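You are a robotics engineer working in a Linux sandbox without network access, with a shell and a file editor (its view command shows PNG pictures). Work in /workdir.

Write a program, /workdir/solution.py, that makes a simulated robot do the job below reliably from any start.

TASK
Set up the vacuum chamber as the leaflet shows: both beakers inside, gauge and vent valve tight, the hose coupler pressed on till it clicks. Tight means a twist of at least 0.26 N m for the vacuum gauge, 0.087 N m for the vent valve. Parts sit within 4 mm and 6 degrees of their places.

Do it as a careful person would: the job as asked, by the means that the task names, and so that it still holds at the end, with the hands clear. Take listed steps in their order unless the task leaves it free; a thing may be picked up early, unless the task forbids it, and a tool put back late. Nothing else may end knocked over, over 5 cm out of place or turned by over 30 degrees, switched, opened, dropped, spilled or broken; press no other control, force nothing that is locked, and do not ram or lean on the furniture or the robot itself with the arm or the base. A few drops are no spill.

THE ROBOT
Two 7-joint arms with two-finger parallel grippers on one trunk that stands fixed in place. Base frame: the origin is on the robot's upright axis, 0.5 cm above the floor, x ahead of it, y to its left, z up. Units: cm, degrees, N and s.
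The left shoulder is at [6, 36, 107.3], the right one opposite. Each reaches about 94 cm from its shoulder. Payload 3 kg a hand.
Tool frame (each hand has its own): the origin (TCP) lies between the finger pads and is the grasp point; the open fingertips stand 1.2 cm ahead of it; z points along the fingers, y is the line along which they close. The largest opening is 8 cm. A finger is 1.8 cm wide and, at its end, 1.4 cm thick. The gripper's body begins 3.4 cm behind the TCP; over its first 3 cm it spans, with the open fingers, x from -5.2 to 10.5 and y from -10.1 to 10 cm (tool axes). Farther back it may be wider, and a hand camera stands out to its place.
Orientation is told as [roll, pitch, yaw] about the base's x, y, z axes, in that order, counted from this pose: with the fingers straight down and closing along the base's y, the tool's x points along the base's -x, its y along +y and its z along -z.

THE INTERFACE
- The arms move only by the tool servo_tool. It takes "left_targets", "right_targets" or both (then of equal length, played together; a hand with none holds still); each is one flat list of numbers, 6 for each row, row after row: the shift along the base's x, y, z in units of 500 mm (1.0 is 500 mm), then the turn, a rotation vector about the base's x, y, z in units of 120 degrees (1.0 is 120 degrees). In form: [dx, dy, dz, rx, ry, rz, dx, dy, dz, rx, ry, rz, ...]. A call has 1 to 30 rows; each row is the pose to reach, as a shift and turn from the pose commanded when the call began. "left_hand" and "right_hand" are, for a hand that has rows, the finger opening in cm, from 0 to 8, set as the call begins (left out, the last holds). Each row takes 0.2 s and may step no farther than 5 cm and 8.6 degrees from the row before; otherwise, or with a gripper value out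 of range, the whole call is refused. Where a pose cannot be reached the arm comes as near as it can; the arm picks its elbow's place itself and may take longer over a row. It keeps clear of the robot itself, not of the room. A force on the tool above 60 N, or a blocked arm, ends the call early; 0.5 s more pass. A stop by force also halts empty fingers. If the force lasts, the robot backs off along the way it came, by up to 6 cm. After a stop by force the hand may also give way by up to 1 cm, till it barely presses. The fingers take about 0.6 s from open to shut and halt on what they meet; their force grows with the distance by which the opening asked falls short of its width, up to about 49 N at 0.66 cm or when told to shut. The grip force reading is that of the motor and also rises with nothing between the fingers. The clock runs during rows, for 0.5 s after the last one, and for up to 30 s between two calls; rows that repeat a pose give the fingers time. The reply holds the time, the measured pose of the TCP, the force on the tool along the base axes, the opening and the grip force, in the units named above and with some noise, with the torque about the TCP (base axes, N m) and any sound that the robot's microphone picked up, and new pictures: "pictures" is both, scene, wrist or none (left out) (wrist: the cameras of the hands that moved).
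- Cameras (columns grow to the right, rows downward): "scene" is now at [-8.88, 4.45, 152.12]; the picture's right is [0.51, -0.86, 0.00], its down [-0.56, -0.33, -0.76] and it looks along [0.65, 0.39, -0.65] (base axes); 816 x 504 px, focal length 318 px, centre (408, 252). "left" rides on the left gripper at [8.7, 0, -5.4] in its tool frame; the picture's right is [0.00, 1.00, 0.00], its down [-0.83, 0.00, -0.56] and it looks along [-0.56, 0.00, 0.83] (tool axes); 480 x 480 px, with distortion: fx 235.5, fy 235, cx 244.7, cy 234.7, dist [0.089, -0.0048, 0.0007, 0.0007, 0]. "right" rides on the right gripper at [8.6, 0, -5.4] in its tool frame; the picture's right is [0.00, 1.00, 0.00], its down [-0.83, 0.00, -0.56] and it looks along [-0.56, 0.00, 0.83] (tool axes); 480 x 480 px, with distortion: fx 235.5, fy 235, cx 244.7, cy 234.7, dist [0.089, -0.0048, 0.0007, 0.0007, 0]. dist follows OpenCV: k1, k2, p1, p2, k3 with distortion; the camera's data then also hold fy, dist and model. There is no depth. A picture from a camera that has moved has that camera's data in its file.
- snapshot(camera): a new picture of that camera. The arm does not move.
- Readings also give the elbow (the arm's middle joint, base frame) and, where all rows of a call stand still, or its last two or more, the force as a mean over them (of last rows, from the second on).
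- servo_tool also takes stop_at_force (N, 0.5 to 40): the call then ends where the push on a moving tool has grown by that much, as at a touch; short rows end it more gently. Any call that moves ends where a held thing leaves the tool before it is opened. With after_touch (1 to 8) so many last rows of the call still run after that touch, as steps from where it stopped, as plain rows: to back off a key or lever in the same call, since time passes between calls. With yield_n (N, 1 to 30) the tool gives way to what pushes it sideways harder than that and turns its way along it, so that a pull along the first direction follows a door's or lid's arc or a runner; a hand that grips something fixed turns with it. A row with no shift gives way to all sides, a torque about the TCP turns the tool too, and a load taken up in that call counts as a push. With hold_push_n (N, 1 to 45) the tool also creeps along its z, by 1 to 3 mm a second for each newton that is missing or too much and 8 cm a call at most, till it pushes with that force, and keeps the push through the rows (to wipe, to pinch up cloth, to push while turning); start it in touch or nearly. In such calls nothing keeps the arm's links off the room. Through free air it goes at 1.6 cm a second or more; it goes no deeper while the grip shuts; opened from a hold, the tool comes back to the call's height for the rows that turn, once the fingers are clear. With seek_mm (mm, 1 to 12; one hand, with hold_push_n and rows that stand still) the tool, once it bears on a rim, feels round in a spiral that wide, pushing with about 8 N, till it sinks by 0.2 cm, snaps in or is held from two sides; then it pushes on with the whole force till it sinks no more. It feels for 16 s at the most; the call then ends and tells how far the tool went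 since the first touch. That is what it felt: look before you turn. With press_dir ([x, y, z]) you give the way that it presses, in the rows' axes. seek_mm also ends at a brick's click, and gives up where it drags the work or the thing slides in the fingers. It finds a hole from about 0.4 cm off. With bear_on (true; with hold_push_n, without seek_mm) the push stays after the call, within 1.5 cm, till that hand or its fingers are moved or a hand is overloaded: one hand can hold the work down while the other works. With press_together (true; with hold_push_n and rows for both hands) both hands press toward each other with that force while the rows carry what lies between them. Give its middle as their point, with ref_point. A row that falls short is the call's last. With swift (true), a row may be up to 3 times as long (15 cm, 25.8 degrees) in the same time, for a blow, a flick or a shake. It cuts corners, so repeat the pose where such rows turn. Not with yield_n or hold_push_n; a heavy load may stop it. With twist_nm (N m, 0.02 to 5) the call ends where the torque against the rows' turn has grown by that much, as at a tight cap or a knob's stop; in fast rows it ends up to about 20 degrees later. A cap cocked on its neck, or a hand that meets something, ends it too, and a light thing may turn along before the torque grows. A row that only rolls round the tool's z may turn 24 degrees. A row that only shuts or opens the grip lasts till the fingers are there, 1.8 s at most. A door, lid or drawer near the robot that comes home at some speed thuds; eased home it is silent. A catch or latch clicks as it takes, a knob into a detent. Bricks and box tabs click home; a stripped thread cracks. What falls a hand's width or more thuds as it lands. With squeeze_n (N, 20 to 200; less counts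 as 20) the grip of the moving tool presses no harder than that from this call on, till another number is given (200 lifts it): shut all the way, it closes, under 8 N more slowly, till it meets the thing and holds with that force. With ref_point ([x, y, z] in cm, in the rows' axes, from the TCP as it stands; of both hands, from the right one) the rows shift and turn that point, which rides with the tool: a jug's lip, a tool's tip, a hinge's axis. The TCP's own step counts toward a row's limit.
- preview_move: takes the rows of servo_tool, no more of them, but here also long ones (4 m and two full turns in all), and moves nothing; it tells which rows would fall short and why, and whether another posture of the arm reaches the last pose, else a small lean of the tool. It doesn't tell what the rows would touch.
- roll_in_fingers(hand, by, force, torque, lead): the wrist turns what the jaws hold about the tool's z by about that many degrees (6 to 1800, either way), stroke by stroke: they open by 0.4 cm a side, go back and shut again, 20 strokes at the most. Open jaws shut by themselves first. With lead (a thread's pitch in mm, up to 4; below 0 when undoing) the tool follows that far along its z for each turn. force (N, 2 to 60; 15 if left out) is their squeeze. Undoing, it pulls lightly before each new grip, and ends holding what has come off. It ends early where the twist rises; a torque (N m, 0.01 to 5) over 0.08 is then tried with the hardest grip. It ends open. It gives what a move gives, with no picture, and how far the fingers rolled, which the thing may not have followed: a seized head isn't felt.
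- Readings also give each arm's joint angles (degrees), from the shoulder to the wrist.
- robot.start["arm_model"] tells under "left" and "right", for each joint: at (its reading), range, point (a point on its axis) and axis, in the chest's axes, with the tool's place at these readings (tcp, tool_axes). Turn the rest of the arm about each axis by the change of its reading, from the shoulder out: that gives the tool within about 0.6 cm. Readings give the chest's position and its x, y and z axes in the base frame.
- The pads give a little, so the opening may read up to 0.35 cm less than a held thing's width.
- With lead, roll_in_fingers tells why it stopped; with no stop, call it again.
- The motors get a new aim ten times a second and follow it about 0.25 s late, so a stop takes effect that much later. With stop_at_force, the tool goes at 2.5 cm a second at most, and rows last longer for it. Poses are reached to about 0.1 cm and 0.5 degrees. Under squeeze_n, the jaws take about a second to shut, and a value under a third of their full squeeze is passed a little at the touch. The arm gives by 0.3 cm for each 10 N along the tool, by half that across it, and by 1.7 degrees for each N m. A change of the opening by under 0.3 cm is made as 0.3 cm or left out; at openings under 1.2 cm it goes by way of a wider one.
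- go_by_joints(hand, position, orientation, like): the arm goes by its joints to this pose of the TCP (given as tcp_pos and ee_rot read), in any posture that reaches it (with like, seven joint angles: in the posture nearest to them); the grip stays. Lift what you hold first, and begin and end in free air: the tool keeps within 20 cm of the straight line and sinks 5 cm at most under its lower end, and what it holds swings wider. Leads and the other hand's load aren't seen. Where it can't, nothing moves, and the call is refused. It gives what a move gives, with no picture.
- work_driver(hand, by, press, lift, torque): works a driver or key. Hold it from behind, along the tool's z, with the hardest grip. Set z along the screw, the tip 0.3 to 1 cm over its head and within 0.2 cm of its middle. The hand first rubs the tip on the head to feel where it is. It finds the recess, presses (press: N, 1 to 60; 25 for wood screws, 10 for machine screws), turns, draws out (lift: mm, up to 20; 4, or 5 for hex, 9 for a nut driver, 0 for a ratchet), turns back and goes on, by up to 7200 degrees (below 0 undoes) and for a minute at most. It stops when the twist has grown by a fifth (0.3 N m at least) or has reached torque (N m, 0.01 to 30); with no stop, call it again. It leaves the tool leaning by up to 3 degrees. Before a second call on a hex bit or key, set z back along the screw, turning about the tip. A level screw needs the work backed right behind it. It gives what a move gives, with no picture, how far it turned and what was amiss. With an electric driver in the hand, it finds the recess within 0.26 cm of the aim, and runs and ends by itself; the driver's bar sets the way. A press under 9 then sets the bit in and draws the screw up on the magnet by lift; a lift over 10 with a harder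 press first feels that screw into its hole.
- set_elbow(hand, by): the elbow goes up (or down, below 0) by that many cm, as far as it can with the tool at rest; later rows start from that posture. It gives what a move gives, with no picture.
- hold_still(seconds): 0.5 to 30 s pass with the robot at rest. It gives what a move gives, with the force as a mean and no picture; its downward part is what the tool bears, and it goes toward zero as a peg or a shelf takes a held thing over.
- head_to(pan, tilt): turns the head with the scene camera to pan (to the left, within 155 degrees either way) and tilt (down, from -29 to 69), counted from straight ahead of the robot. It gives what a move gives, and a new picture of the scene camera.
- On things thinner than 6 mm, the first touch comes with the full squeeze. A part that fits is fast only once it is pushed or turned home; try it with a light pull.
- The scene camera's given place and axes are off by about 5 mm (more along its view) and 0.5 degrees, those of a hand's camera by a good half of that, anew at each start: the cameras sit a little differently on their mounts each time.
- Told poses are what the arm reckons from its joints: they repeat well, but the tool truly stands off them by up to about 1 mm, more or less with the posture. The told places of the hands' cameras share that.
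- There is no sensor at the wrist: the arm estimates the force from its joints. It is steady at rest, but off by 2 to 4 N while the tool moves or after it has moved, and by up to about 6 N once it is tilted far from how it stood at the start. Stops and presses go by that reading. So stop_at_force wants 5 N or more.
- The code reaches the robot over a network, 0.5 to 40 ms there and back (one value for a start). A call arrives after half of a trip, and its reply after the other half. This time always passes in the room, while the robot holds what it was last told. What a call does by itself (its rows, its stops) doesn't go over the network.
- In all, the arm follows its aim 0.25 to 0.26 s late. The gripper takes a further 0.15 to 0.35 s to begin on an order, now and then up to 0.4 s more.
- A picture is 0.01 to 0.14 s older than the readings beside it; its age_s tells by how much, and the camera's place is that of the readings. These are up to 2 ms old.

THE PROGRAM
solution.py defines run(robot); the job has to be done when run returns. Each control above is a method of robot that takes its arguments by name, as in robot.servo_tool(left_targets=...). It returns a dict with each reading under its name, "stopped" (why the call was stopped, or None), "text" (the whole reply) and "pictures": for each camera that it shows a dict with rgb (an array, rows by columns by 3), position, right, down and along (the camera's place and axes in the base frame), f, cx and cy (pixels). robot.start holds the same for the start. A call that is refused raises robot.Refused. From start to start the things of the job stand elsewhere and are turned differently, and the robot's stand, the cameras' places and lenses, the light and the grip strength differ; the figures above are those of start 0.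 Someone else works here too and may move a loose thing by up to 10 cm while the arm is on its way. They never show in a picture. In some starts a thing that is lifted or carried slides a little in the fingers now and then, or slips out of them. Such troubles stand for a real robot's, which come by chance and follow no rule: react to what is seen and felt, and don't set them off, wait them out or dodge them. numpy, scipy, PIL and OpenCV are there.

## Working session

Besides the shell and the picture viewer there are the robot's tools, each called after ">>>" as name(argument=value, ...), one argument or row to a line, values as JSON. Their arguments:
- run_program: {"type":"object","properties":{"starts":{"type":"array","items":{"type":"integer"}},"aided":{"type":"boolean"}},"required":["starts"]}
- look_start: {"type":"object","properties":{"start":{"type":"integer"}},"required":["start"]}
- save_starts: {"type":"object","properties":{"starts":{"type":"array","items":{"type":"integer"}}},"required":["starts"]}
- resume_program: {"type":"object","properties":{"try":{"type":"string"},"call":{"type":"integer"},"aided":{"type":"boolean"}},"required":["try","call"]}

Start 0 reads:
time: 0.0
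left_tcp_pos: [47.8, 46.08, 104.39]
left_ee_rot: [0.0, 0.0, 0.0]
left_ft_force: [0.0, 0.0, 0.0]
left_ft_torque: [0.0, 0.0, 0.0]
left_finger_gap: 8.0
left_grip_force: 0.1
left_joint angles: [-13.6, -18.5, 0.0, 142.8, 0.0, 55.8, -13.6]
left_elbow: [3.78, 35.51, 139.9]
right_tcp_pos: [40.78, -4.82, 107.45]
right_ee_rot: [0.0, 0.0, 0.0]
right_ft_force: [0.0, 0.0, 0.0]
right_ft_torque: [0.0, 0.0, 0.0]
right_finger_gap: 8.0
right_grip_force: 0.0
right_joint angles: [31.9, -14.0, 9.5, 133.4, 2.7, 60.4, 39.8]
right_elbow: [5.49, -34.71, 139.9]
chest position: [-0.01, 0.02, 107.3]
chest axes: [[1.0, 0.0, 0.0], [0.0, 1.0, 0.0], [0.0, 0.0, 1.0]]
head pan, tilt: [30.6, 40.6]
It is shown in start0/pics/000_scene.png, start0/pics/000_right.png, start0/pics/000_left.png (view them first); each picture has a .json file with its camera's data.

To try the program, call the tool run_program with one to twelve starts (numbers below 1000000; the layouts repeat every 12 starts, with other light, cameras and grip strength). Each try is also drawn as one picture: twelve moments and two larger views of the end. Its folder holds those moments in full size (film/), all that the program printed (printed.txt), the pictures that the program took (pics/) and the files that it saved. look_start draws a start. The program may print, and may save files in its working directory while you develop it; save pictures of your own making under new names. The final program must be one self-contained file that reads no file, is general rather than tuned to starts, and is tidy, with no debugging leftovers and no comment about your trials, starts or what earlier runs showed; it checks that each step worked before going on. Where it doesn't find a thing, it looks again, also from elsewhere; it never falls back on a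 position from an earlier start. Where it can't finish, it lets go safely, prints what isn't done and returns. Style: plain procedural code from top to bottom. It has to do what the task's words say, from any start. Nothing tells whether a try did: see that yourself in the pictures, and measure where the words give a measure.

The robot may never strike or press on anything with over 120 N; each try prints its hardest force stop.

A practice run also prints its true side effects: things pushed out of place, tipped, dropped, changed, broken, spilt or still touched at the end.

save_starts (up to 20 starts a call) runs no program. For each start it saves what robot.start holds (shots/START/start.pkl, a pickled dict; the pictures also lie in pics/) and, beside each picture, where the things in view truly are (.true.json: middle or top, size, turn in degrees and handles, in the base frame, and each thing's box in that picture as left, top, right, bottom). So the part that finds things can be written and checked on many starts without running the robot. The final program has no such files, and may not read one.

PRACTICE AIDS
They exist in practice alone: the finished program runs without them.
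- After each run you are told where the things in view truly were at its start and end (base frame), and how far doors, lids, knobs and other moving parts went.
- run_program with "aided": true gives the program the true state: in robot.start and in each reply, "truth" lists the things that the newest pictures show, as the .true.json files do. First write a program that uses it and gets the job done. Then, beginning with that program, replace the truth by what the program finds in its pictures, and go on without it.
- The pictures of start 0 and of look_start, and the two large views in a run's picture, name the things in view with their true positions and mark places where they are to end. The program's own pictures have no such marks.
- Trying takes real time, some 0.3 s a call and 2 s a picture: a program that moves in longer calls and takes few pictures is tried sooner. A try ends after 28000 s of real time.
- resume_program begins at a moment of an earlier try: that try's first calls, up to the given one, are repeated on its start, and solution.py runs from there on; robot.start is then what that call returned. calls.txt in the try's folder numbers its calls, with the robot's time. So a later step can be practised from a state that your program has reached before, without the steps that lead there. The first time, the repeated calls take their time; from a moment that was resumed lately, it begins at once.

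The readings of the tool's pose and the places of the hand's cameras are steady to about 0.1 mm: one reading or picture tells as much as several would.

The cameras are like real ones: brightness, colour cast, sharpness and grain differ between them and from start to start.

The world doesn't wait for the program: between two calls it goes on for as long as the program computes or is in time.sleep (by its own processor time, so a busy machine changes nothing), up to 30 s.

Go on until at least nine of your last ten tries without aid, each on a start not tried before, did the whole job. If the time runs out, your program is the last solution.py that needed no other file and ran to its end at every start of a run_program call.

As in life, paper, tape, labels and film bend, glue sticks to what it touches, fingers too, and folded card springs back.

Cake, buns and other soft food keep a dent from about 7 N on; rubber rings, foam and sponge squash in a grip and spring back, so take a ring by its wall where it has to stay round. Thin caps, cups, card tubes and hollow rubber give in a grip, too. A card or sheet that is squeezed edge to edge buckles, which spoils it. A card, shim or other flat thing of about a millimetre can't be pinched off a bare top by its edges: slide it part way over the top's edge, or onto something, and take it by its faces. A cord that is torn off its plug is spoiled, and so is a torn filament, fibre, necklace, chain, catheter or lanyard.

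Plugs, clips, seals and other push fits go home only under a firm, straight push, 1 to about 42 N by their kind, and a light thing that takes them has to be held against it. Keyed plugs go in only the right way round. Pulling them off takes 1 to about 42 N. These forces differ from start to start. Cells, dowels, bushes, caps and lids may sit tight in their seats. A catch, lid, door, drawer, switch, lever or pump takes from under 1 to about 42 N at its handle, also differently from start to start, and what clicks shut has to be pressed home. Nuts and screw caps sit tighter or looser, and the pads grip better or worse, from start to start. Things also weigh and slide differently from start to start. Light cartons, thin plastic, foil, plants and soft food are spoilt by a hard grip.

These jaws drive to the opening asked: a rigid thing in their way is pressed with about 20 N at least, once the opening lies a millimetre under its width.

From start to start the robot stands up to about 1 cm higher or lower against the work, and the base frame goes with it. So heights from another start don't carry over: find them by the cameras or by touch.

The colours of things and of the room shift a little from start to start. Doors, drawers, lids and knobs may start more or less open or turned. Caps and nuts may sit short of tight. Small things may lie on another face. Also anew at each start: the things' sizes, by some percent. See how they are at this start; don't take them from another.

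```bash
cd /workdir; ls -laR . | head -50; cat start0/pics/*.json; nproc; python3 -c "import numpy, scipy, cv2; print(numpy.__version__, scipy.__version__, cv2.__version__)"
```

```text
.:
total 16
drwxr-xr-x  4 agent agent 4096 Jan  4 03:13 .
drwxr-xr-x 22 root  root  4096 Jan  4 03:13 ..
drwxr-xr-x  2 agent agent 4096 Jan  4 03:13 pics
drwxr-xr-x  3 agent agent 4096 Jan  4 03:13 start0

./pics:
total 8
drwxr-xr-x 2 agent agent 4096 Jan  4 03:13 .
drwxr-xr-x 4 agent agent 4096 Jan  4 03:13 ..

./start0:
total 12
drwxr-xr-x 3 agent agent 4096 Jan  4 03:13 .
drwxr-xr-x 4 agent agent 4096 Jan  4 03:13 ..
drwxr-xr-x 2 agent agent 4096 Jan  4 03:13 pics

./start0/pics:
total 1140
drwxr-xr-x 2 agent agent   4096 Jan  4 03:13 .
drwxr-xr-x 3 agent agent   4096 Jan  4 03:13 ..
-rw-r--r-- 1 agent agent    271 Jan  1  1970 000_left.json
-rw-r--r-- 1 agent agent 306850 Jan  1  1970 000_left.png
-rw-r--r-- 1 agent agent    267 Jan  1  1970 000_right.json
-rw-r--r-- 1 agent agent 319020 Jan  1  1970 000_right.png
-rw-r--r-- 1 agent agent    195 Jan  1  1970 000_scene.json
-rw-r--r-- 1 agent agent 519344 Jan  1  1970 000_scene.png
{"position": [39.03, 46.11, 109.75], "right": [-0.0008, 1.0, -0.0007], "down": [0.8256, 0.001, 0.5642], "along": [0.5642, -0.0001, -0.8256], "f": 235.5, "cx": 244.7, "cy": 234.7, "fy": 235.0, "dist": [0.089, -0.0048, 0.0007, 0.0007, 0], "model": "radial", "age_s": 0.115}{"position": [32.08, -4.72, 112.99], "right": [-0.001, 1.0, -0.0], "down": [0.8261, 0.0008, 0.5635], "along": [0.5635, 0.0006, -0.8261], "f": 235.5, "cx": 244.7, "cy": 234.7, "fy": 235.0, "dist": [0.089, -0.0048, 0.0007, 0.0007, 0], "model": "radial", "age_s": 0.115}{"position": [-8.88, 4.45, 152.12], "right": [0.5091, -0.8607, 0.0], "down": [-0.5599, -0.3312, -0.7595], "along": [0.6537, 0.3867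, -0.6506], "f": 317.6, "cx": 408.0, "cy": 252.0, "age_s": 0.133}2
2.3.5 1.16.1 4.12.0
```

View /workdir/start0/pics/000_scene.png

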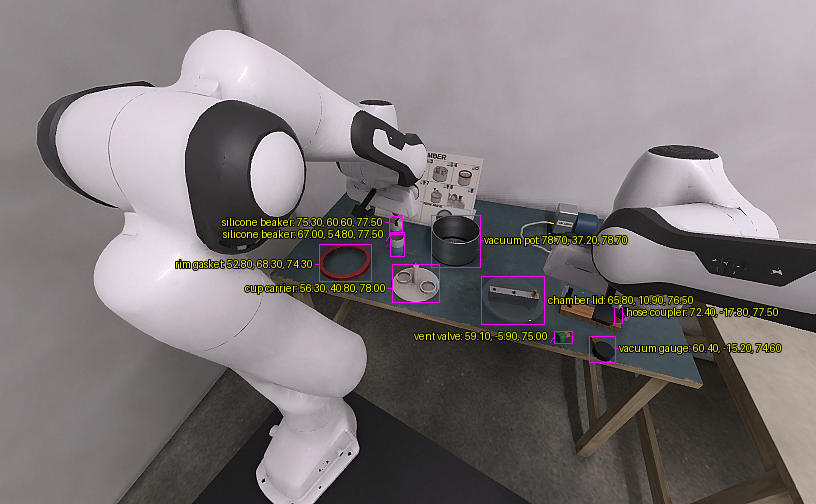

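View /workdir/start0/pics/000_right.png

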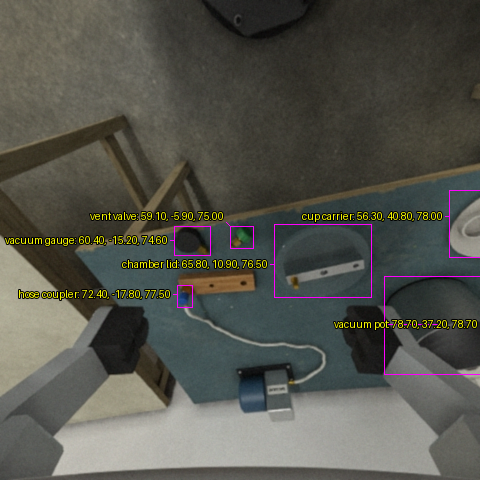

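View /workdir/start0/pics/000_left.png

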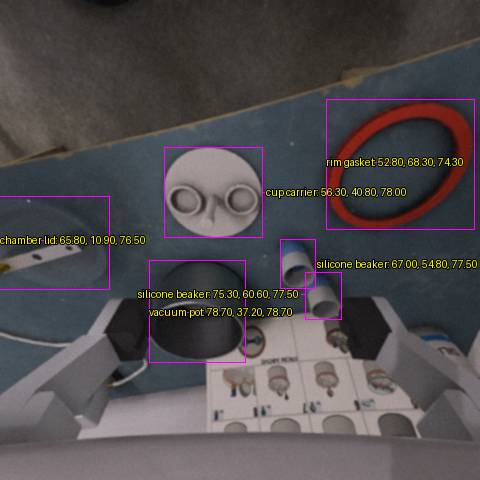

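>>> save_starts(
  starts=[0,1,2,3,4,5,6,7,8,9,10,11],
)

```text
shots/0: start.pkl, pics/000_scene.true.json, pics/000_right.true.json, pics/000_left.true.json
shots/1: start.pkl, pics/000_scene.true.json, pics/000_right.true.json, pics/000_left.true.json
shots/2: start.pkl, pics/000_scene.true.json, pics/000_right.true.json, pics/000_left.true.json
shots/3: start.pkl, pics/000_scene.true.json, pics/000_right.true.json, pics/000_left.true.json
shots/4: start.pkl, pics/000_scene.true.json, pics/000_right.true.json, pics/000_left.true.json
shots/5: start.pkl, pics/000_scene.true.json, pics/000_right.true.json, pics/000_left.true.json
shots/6: start.pkl, pics/000_scene.true.json, pics/000_right.true.json, pics/000_left.true.json
shots/7: start.pkl, pics/000_scene.true.json, pics/000_right.true.json, pics/000_left.true.json
shots/8: start.pkl, pics/000_scene.true.json, pics/000_right.true.json, pics/000_left.true.json
shots/9: start.pkl, pics/000_scene.true.json, pics/000_right.true.json, pics/000_left.true.json
shots/10: start.pkl, pics/000_scene.true.json, pics/000_right.true.json, pics/000_left.true.json
shots/11: start.pkl, pics/000_scene.true.json, pics/000_right.true.json, pics/000_left.true.json
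```

>>> look_start(
  start=1,
)

```text
time: 0.0
left_tcp_pos: [58.19, 21.31, 110.48]
left_ee_rot: [0.0, 0.0, 0.0]
left_ft_force: [0.0, 0.0, 0.0]
left_ft_torque: [0.0, 0.0, 0.0]
left_finger_gap: 8.0
left_grip_force: 0.1
left_joint angles: [8.7, -2.3, 6.9, 116.2, 0.3, 66.1, 15.5]
left_elbow: [12.71, 33.98, 139.19]
right_tcp_pos: [61.16, -22.82, 101.74]
right_ee_rot: [0.0, 0.0, 0.0]
right_ft_force: [0.0, 0.0, 0.0]
right_ft_torque: [0.0, 0.0, 0.0]
right_finger_gap: 8.0
right_grip_force: 0.0
right_joint angles: [9.0, 6.4, 4.5, 118.7, -0.6, 54.9, 13.9]
right_elbow: [17.5, -33.5, 137.8]
chest position: [-0.01, 0.0, 107.29]
chest axes: [[1.0, 0.0004, 0.0], [-0.0004, 1.0, 0.0], [0.0, 0.0, 1.0]]
head pan, tilt: [0.9, 44.5]
pictures: runs/002_start1/pics/000_scene.png, runs/002_start1/pics/000_right.png, runs/002_start1/pics/000_left.png
```

```bash
cd /workdir; ls; ls shots/0 shots/0/pics; cat shots/0/pics/000_scene.true.json; echo; cat shots/0/pics/000_left.true.json; python3 -c "
import pickle
d=pickle.load(open('shots/0/start.pkl','rb'))
for k,v in d.items():
    if k=='pictures':
        for c,p in v.items(): print(c,{a:(b if a!='rgb' else b.shape) for a,b in p.items()})
    else: print(k,repr(v))
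"
```

```text
pics
runs
shots
start0
shots/0:
pics
start.pkl

shots/0/pics:
000_left.json
000_left.png
000_left.true.json
000_right.json
000_right.png
000_right.true.json
000_scene.json
000_scene.png
000_scene.true.json
{"time_s": 0.0, "things": [{"name": "vacuum pot", "centre": [78.7, 37.2, 78.7], "size": [17.2, 17.2, 10.5], "yaw": 113.0, "tilt": 0, "foot_top_z": [73.5, 84.0], "box": [431, 215, 480, 267]}, {"name": "cup carrier", "centre": [56.3, 40.8, 78.0], "size": [15.9, 15.9, 9.0], "yaw": 91.0, "tilt": 0, "foot_top_z": [73.5, 82.5], "box": [392, 264, 439, 302]}, {"name": "silicone beaker", "centre": [67.0, 54.8, 77.5], "size": [5.2, 4.9, 8.0], "yaw": -79.0, "tilt": 0, "foot_top_z": [73.5, 81.5], "box": [390, 232, 404, 256]}, {"name": "silicone beaker", "centre": [75.3, 60.6, 77.5], "size": [5.2, 4.9, 8.0], "yaw": 159.0, "tilt": 0, "foot_top_z": [73.5, 81.5], "box": [389, 216, 402, 234]}, {"name": "rim gasket", "centre": [52.8, 68.3, 74.3], "size": [18.6, 18.6, 1.6], "yaw": 10.0, "tilt": 0, "foot_top_z": [73.5, 75.1], "box": [319, 244, 371, 281]}, {"name": "chamber lid", "centre": [65.8, 10.9, 76.5], "size": [19.2, 19.2, 6.0], "yaw": -72.0, "tilt": 0, "foot_top_z": [73.5, 79.5], "box": [481, 276, 544, 324]}, {"name": "vacuum gauge", "centre": [60.4, -15.2, 74.6], "size": [5.0, 2.2, 7.3], "yaw": -43.0, "tilt": 90, "foot_top_z": [73.5, 75.7], "box": [589, 336, 615, 362]}, {"name": "vent valve", "centre": [59.1, -5.9, 75.0], "size": [3.0, 3.0, 4.8], "yaw": -41.0, "tilt": 90, "foot_top_z": [73.5, 76.5], "box": [554, 331, 572, 343]}, {"name": "hose coupler", "centre": [72.4, -17.8, 77.5], "size": [2.1, 3.3, 4.0], "yaw": -85.0, "tilt": 0, "foot_top_z": [75.5, 79.5], "box": [614, 307, 622, 323]}]}
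{"time_s": 0.0, "things": [{"name": "vacuum pot", "centre": [78.7, 37.2, 78.7], "size": [17.2, 17.2, 10.5], "yaw": 113.0, "tilt": 0, "foot_top_z": [73.5, 84.0], "box": [149, 260, 245, 362]}, {"name": "cup carrier", "centre": [56.3, 40.8, 78.0], "size": [15.9, 15.9, 9.0], "yaw": 91.0, "tilt": 0, "foot_top_z": [73.5, 82.5], "box": [164, 147, 262, 237]}, {"name": "silicone beaker", "centre": [67.0, 54.8, 77.5], "size": [5.2, 4.9, 8.0], "yaw": -79.0, "tilt": 0, "foot_top_z": [73.5, 81.5], "box": [280, 239, 315, 288]}, {"name": "silicone beaker", "centre": [75.3, 60.6, 77.5], "size": [5.2, 4.9, 8.0], "yaw": 159.0, "tilt": 0, "foot_top_z": [73.5, 81.5], "box": [305, 272, 341, 319]}, {"name": "rim gasket", "centre": [52.8, 68.3, 74.3], "size": [18.6, 18.6, 1.6], "yaw": 10.0, "tilt": 0, "foot_top_z": [73.5, 75.1], "box": [326, 99, 474, 229]}, {"name": "chamber lid", "centre": [65.8, 10.9, 76.5], "size": [19.2, 19.2, 6.0], "yaw": -72.0, "tilt": 0, "foot_top_z": [73.5, 79.5], "box": [-3, 196, 109, 289]}, {"name": "vacuum gauge", "centre": [60.4, -15.2, 74.6], "size": [5.0, 2.2, 7.3], "yaw": -43.0, "tilt": 90, "foot_top_z": [73.5, 75.7]}, {"name": "vent valve", "centre": [59.1, -5.9, 75.0], "size": [3.0, 3.0, 4.8], "yaw": -41.0, "tilt": 90, "foot_top_z": [73.5, 76.5]}, {"name": "hose coupler", "centre": [72.4, -17.8, 77.5], "size": [2.1, 3.3, 4.0], "yaw": -85.0, "tilt": 0, "foot_top_z": [75.5, 79.5]}]}stopped None
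text 'time: 0.0\nleft_tcp_pos: [47.8, 46.08, 104.39]\nleft_ee_rot: [0.0, 0.0, 0.0]\nleft_ft_force: [0.0, 0.0, 0.0]\nleft_ft_torque: [0.0, 0.0, 0.0]\nleft_finger_gap: 8.0\nleft_grip_force: 0.1\nleft_joint angles: [-13.6, -18.5, 0.0, 142.8, 0.0, 55.8, -13.6]\nleft_elbow: [3.78, 35.51, 139.9]\nright_tcp_pos: [40.78, -4.82, 107.45]\nright_ee_rot: [0.0, 0.0, 0.0]\nright_ft_force: [0.0, 0.0, 0.0]\nright_ft_torque: [0.0, 0.0, 0.0]\nright_finger_gap: 8.0\nright_grip_force: 0.0\nright_joint angles: [31.9, -14.0, 9.5, 133.4, 2.7, 60.4, 39.8]\nright_elbow: [5.49, -34.71, 139.9]\nchest position: [-0.01, 0.02, 107.3]\nchest axes: [[1.0, 0.0, 0.0], [0.0, 1.0, 0.0], [0.0, 0.0, 1.0]]\nhead pan, tilt: [30.6, 40.6]'
time 0.0
left_tcp_pos [47.8, 46.08, 104.39]
left_ee_rot [0.0, 0.0, 0.0]
left_ft_force [0.0, 0.0, 0.0]
left_ft_torque [0.0, 0.0, 0.0]
left_finger_gap 8.0
left_grip_force 0.1
left_joint angles [-13.6, -18.5, 0.0, 142.8, 0.0, 55.8, -13.6]
left_elbow [3.78, 35.51, 139.9]
right_tcp_pos [40.78, -4.82, 107.45]
right_ee_rot [0.0, 0.0, 0.0]
right_ft_force [0.0, 0.0, 0.0]
right_ft_torque [0.0, 0.0, 0.0]
right_finger_gap 8.0
right_grip_force 0.0
right_joint angles [31.9, -14.0, 9.5, 133.4, 2.7, 60.4, 39.8]
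right_elbow [5.49, -34.71, 139.9]
chest position [-0.01, 0.02, 107.3]
chest axes [[1.0, 0.0, 0.0], [0.0, 1.0, 0.0], [0.0, 0.0, 1.0]]
head pan, tilt [30.6, 40.6]
scene {'position': array([ -8.88,   4.45, 152.12]), 'right': array([ 0.5091, -0.8607,  0.    ]), 'down': array([-0.5599, -0.3312, -0.7595]), 'along': array([ 0.6537,  0.3867, -0.6506]), 'f': 317.6, 'cx': 408.0, 'cy': 252.0, 'age_s': 0.133, 'rgb': (504, 816, 3)}
right {'position': array([ 32.08,  -4.72, 112.99]), 'right': array([-0.001,  1.   , -0.   ]), 'down': array([8.261e-01, 8.000e-04, 5.635e-01]), 'along': array([ 5.635e-01,  6.000e-04, -8.261e-01]), 'f': 235.5, 'cx': 244.7, 'cy': 234.7, 'fy': 235.0, 'dist': array([ 0.089 , -0.0048,  0.0007,  0.0007,  0.    ]), 'model': 'radial', 'age_s': 0.115, 'rgb': (480, 480, 3)}
left {'position': array([ 39.03,  46.11, 109.75]), 'right': array([-8.e-04,  1.e+00, -7.e-04]), 'down': array([0.8256, 0.001 , 0.5642]), 'along': array([ 5.642e-01, -1.000e-04, -8.256e-01]), 'f': 235.5, 'cx': 244.7, 'cy': 234.7, 'fy': 235.0, 'dist': array([ 0.089 , -0.0048,  0.0007,  0.0007,  0.    ]), 'model': 'radial', 'age_s': 0.115, 'rgb': (480, 480, 3)}
arm_model {'left': {'at': [-13.57, -18.55, -0.01, 142.78, -0.01, 55.75, -13.58], 'range': [[-164.0, 164.0], [-99.0, 99.0], [-164.0, 164.0], [6.0, 174.0], [-164.0, 164.0], [-33.0, 179.0], [-209.0, 119.0]], 'point': [[6.0, 36.0, 0.0], [6.0, 36.0, 0.0], [-3.77, 33.64, 29.96], [3.83, 35.48, 32.58], [39.2, 44.02, 17.8], [39.2, 44.02, 17.8], [47.76, 46.09, 7.1]], 'axis': [[0.0, 0.0, -1.0], [-0.2347, 0.9721, 0.0], [0.3092, 0.0747, -0.9481], [-0.2349, 0.972, -0.0001], [-0.8036, -0.1941, 0.5626], [-0.2348, 0.9721, 0.0001], [-0.0003, -0.0001, 1.0]], 'slides': [False, False, False, False, False, False, False], 'tcp': [47.76, 46.09, -2.9], 'tool_axes':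 [[-1.0, 0.0001, -0.0003], [0.0001, 1.0, 0.0001], [0.0003, 0.0001, -1.0]]}, 'right': {'at': [31.87, -14.04, 9.52, 133.44, 2.67, 60.41, 39.79], 'range': [[-164.0, 164.0], [-99.0, 99.0], [-164.0, 164.0], [6.0, 174.0], [-164.0, 164.0], [-33.0, 179.0], [-209.0, 119.0]], 'point': [[6.0, -36.0, 0.0], [6.0, -36.0, 0.0], [-0.51, -40.05, 30.66], [5.47, -34.72, 32.63], [34.01, -10.44, 20.85], [34.01, -10.44, 20.85], [40.78, -4.81, 10.16]], 'axis': [[0.0, 0.0, 1.0], [-0.5279, 0.8493, 0.0], [-0.206, -0.1281, 0.9701], [-0.6569, 0.7529, -0.0401], [0.6683, 0.5568, -0.4934], [-0.64, 0.7684, 0.0004], [0.0001, 0.0006, -1.0]], 'slides': [False, False, False, False, False, False, False], 'tcp': [40.78, -4.8, 0.16], 'tool_axes': [[-1.0, 0.0, -0.0001], [0.0, 1.0, 0.0006], [0.0001, 0.0006, -1.0]]}}
```

View /workdir/runs/002_start1/pics/000_scene.png

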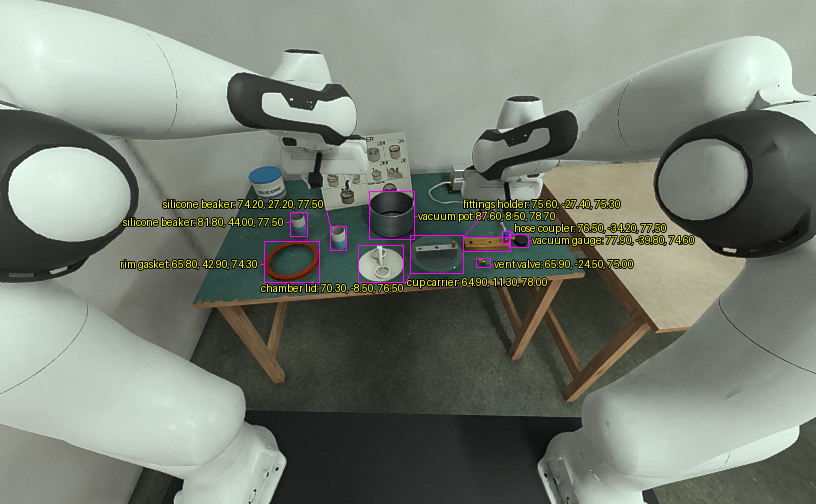

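```bash
cd /workdir; cat > tab.py <<'E'
import json,pickle,sys
for s in map(int,sys.argv[1:]):
    d=pickle.load(open(f'shots/{s}/start.pkl','rb'))
    print('START',s,d['left_tcp_pos'],d['right_tcp_pos'],d['head pan, tilt'],d['left_ee_rot'],d['right_ee_rot'])
    seen={}
    for c in ['scene','left','right']:
        for t in json.load(open(f'shots/{s}/pics/000_{c}.true.json'))['things']:
            seen[(t['name'],tuple(t['centre']))]=t
    for t in seen.values():
        print('  ',t['name'],t['centre'],t['size'],t['yaw'],t['tilt'],t['foot_top_z'],{k:v for k,v in t.items() if k not in('name','centre','size','yaw','tilt','foot_top_z','box')})
E
python3 tab.py 0 1 2 3 4 5 6 7 8 9 10 11
python3 -c "
import cv2,numpy as np
for g in range(3):
    ims=[cv2.imread(f'shots/{s}/pics/000_scene.png') for s in range(4*g,4*g+4)]
    cv2.imwrite(f'pics/sc{g}.png',np.vstack([np.hstack(ims[:2]),np.hstack(ims[2:])]))
"
```

```text
START 0 [47.8, 46.08, 104.39] [40.78, -4.82, 107.45] [30.6, 40.6] [0.0, 0.0, 0.0] [0.0, 0.0, 0.0]
   vacuum pot [78.7, 37.2, 78.7] [17.2, 17.2, 10.5] 113.0 0 [73.5, 84.0] {}
   cup carrier [56.3, 40.8, 78.0] [15.9, 15.9, 9.0] 91.0 0 [73.5, 82.5] {}
   silicone beaker [67.0, 54.8, 77.5] [5.2, 4.9, 8.0] -79.0 0 [73.5, 81.5] {}
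   silicone beaker [75.3, 60.6, 77.5] [5.2, 4.9, 8.0] 159.0 0 [73.5, 81.5] {}
   rim gasket [52.8, 68.3, 74.3] [18.6, 18.6, 1.6] 10.0 0 [73.5, 75.1] {}
   chamber lid [65.8, 10.9, 76.5] [19.2, 19.2, 6.0] -72.0 0 [73.5, 79.5] {}
   vacuum gauge [60.4, -15.2, 74.6] [5.0, 2.2, 7.3] -43.0 90 [73.5, 75.7] {}
   vent valve [59.1, -5.9, 75.0] [3.0, 3.0, 4.8] -41.0 90 [73.5, 76.5] {}
   hose coupler [72.4, -17.8, 77.5] [2.1, 3.3, 4.0] -85.0 0 [75.5, 79.5] {}
START 1 [58.19, 21.31, 110.48] [61.16, -22.82, 101.74] [0.9, 44.5] [0.0, 0.0, 0.0] [0.0, 0.0, 0.0]
   vacuum pot [87.6, 8.5, 78.7] [17.2, 17.2, 10.5] -82.0 0 [73.5, 84.0] {}
   cup carrier [64.9, 11.3, 78.0] [15.9, 15.9, 9.0] 13.0 0 [73.5, 82.5] {}
   silicone beaker [74.2, 27.2, 77.5] [5.2, 4.9, 8.0] -54.0 0 [73.5, 81.5] {}
   silicone beaker [81.8, 44.0, 77.5] [5.2, 4.9, 8.0] 178.0 0 [73.5, 81.5] {}
   rim gasket [65.8, 42.9, 74.3] [18.6, 18.6, 1.6] -78.0 0 [73.5, 75.1] {}
   chamber lid [70.3, -8.5, 76.5] [19.2, 19.2, 6.0] -83.0 0 [73.5, 79.5] {}
   vacuum gauge [77.9, -39.8, 74.6] [5.0, 2.2, 7.3] -21.0 90 [73.5, 75.7] {}
   vent valve [65.9, -24.5, 75.0] [3.0, 3.0, 4.8] 81.0 90 [73.5, 76.5] {}
   hose coupler [76.5, -34.2, 77.5] [2.1, 3.3, 4.0] -87.0 0 [75.5, 79.5] {}
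   fittings holder [75.6, -27.4, 75.3] [16.4, 4.8, 3.6] -87.0 0 [73.5, 77.1] {}
START 2 [59.7, 25.39, 102.61] [54.39, -17.84, 107.76] [8.0, 43.0] [0.0, 0.0, 0.0] [0.0, 0.0, 0.0]
   vacuum pot [86.8, 5.8, 79.6] [17.2, 17.2, 10.5] -93.0 0 [74.4, 84.9] {}
   cup carrier [61.1, 15.4, 78.9] [15.9, 15.9, 9.0] -173.0 0 [74.4, 83.4] {}
   silicone beaker [78.5, 22.0, 78.4] [5.2, 4.9, 8.0] -22.0 0 [74.4, 82.4] {}
   silicone beaker [69.7, 35.7, 78.4] [5.2, 4.9, 8.0] 14.0 0 [74.4, 82.4] {}
   rim gasket [65.7, 50.4, 75.2] [18.6, 18.6, 1.6] 99.0 0 [74.4, 76.0] {}
   chamber lid [70.1, -10.8, 77.4] [19.2, 19.2, 6.0] -79.0 0 [74.4, 80.4] {}
   vacuum gauge [66.0, -28.0, 75.5] [5.0, 2.2, 7.3] 12.0 90 [74.4, 76.6] {}
   vent valve [79.0, -47.4, 75.9] [3.0, 3.0, 4.8] 80.0 90 [74.4, 77.4] {}
   hose coupler [78.1, -36.4, 78.4] [2.1, 3.3, 4.0] -71.0 0 [76.4, 80.4] {}
   fittings holder [75.7, -30.1, 76.2] [16.4, 4.8, 3.6] -73.0 0 [74.4, 78.0] {}
START 3 [54.41, 31.83, 109.99] [56.9, -14.78, 101.66] [7.1, 43.8] [0.0, 0.0, 0.0] [0.0, 0.0, 0.0]
   vacuum pot [85.7, 3.6, 78.5] [17.2, 17.2, 10.5] -84.0 0 [73.3, 83.8] {}
   cup carrier [63.2, 20.4, 77.8] [15.9, 15.9, 9.0] 90.0 0 [73.3, 82.3] {}
   silicone beaker [85.2, 38.6, 77.3] [5.2, 4.9, 8.0] 4.0 0 [73.3, 81.3] {}
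   silicone beaker [81.5, 21.6, 77.3] [5.2, 4.9, 8.0] -98.0 0 [73.3, 81.3] {}
   rim gasket [57.1, 45.8, 74.1] [18.6, 18.6, 1.6] 85.0 0 [73.3, 74.9] {}
   chamber lid [67.0, -8.8, 76.3] [19.2, 19.2, 6.0] -81.0 0 [73.3, 79.3] {}
   vacuum gauge [64.4, -26.7, 74.4] [5.0, 2.2, 7.3] 157.0 90 [73.3, 75.5] {}
   vent valve [69.7, -44.4, 74.8] [3.0, 3.0, 4.8] -66.0 90 [73.3, 76.3] {}
   hose coupler [74.8, -38.5, 77.3] [2.1, 3.3, 4.0] -77.0 0 [75.3, 79.3] {}
   fittings holder [72.7, -32.0, 75.1] [16.4, 4.8, 3.6] -77.0 0 [73.3, 76.9] {}
START 4 [61.28, 24.98, 103.7] [64.53, -25.65, 101.98] [7.1, 43.7] [0.0, 0.1, 0.3] [0.0, 0.0, 0.0]
   vacuum pot [83.3, 18.9, 79.5] [17.2, 17.2, 10.5] -173.0 0 [74.2, 84.7] {}
   cup carrier [63.6, 21.4, 78.7] [15.9, 15.9, 9.0] -85.0 0 [74.2, 83.2] {}
   silicone beaker [69.9, 7.7, 78.2] [5.2, 4.9, 8.0] 150.0 0 [74.2, 82.2] {}
   silicone beaker [82.5, 36.1, 78.2] [5.2, 4.9, 8.0] 42.0 0 [74.2, 82.2] {}
   rim gasket [62.8, 46.3, 75.0] [18.6, 18.6, 1.6] -79.0 0 [74.2, 75.8] {}
   chamber lid [72.2, -8.7, 77.2] [19.2, 19.2, 6.0] -80.0 0 [74.2, 80.2] {}
   vacuum gauge [61.8, -34.9, 75.3] [5.0, 2.2, 7.3] 113.0 90 [74.2, 76.4] {}
   vent valve [68.1, -44.6, 75.7] [3.0, 3.0, 4.8] -169.0 90 [74.2, 77.2] {}
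   hose coupler [68.7, -38.9, 78.2] [2.1, 3.3, 4.0] -86.0 0 [76.2, 80.2] {}
   fittings holder [67.7, -32.1, 76.0] [16.4, 4.8, 3.6] -86.0 0 [74.2, 77.8] {}Traceback (most recent call last):
  File "/workdir/tab.py", line 10, in <module>
    print('  ',t['name'],t['centre'],t['size'],t['yaw'],t['tilt'],t['foot_top_z'],{k:v for k,v in t.items() if k not in('name','centre','size','yaw','tilt','foot_top_z','box')})
                                     ~^^^^^^^^
KeyError: 'size'
```

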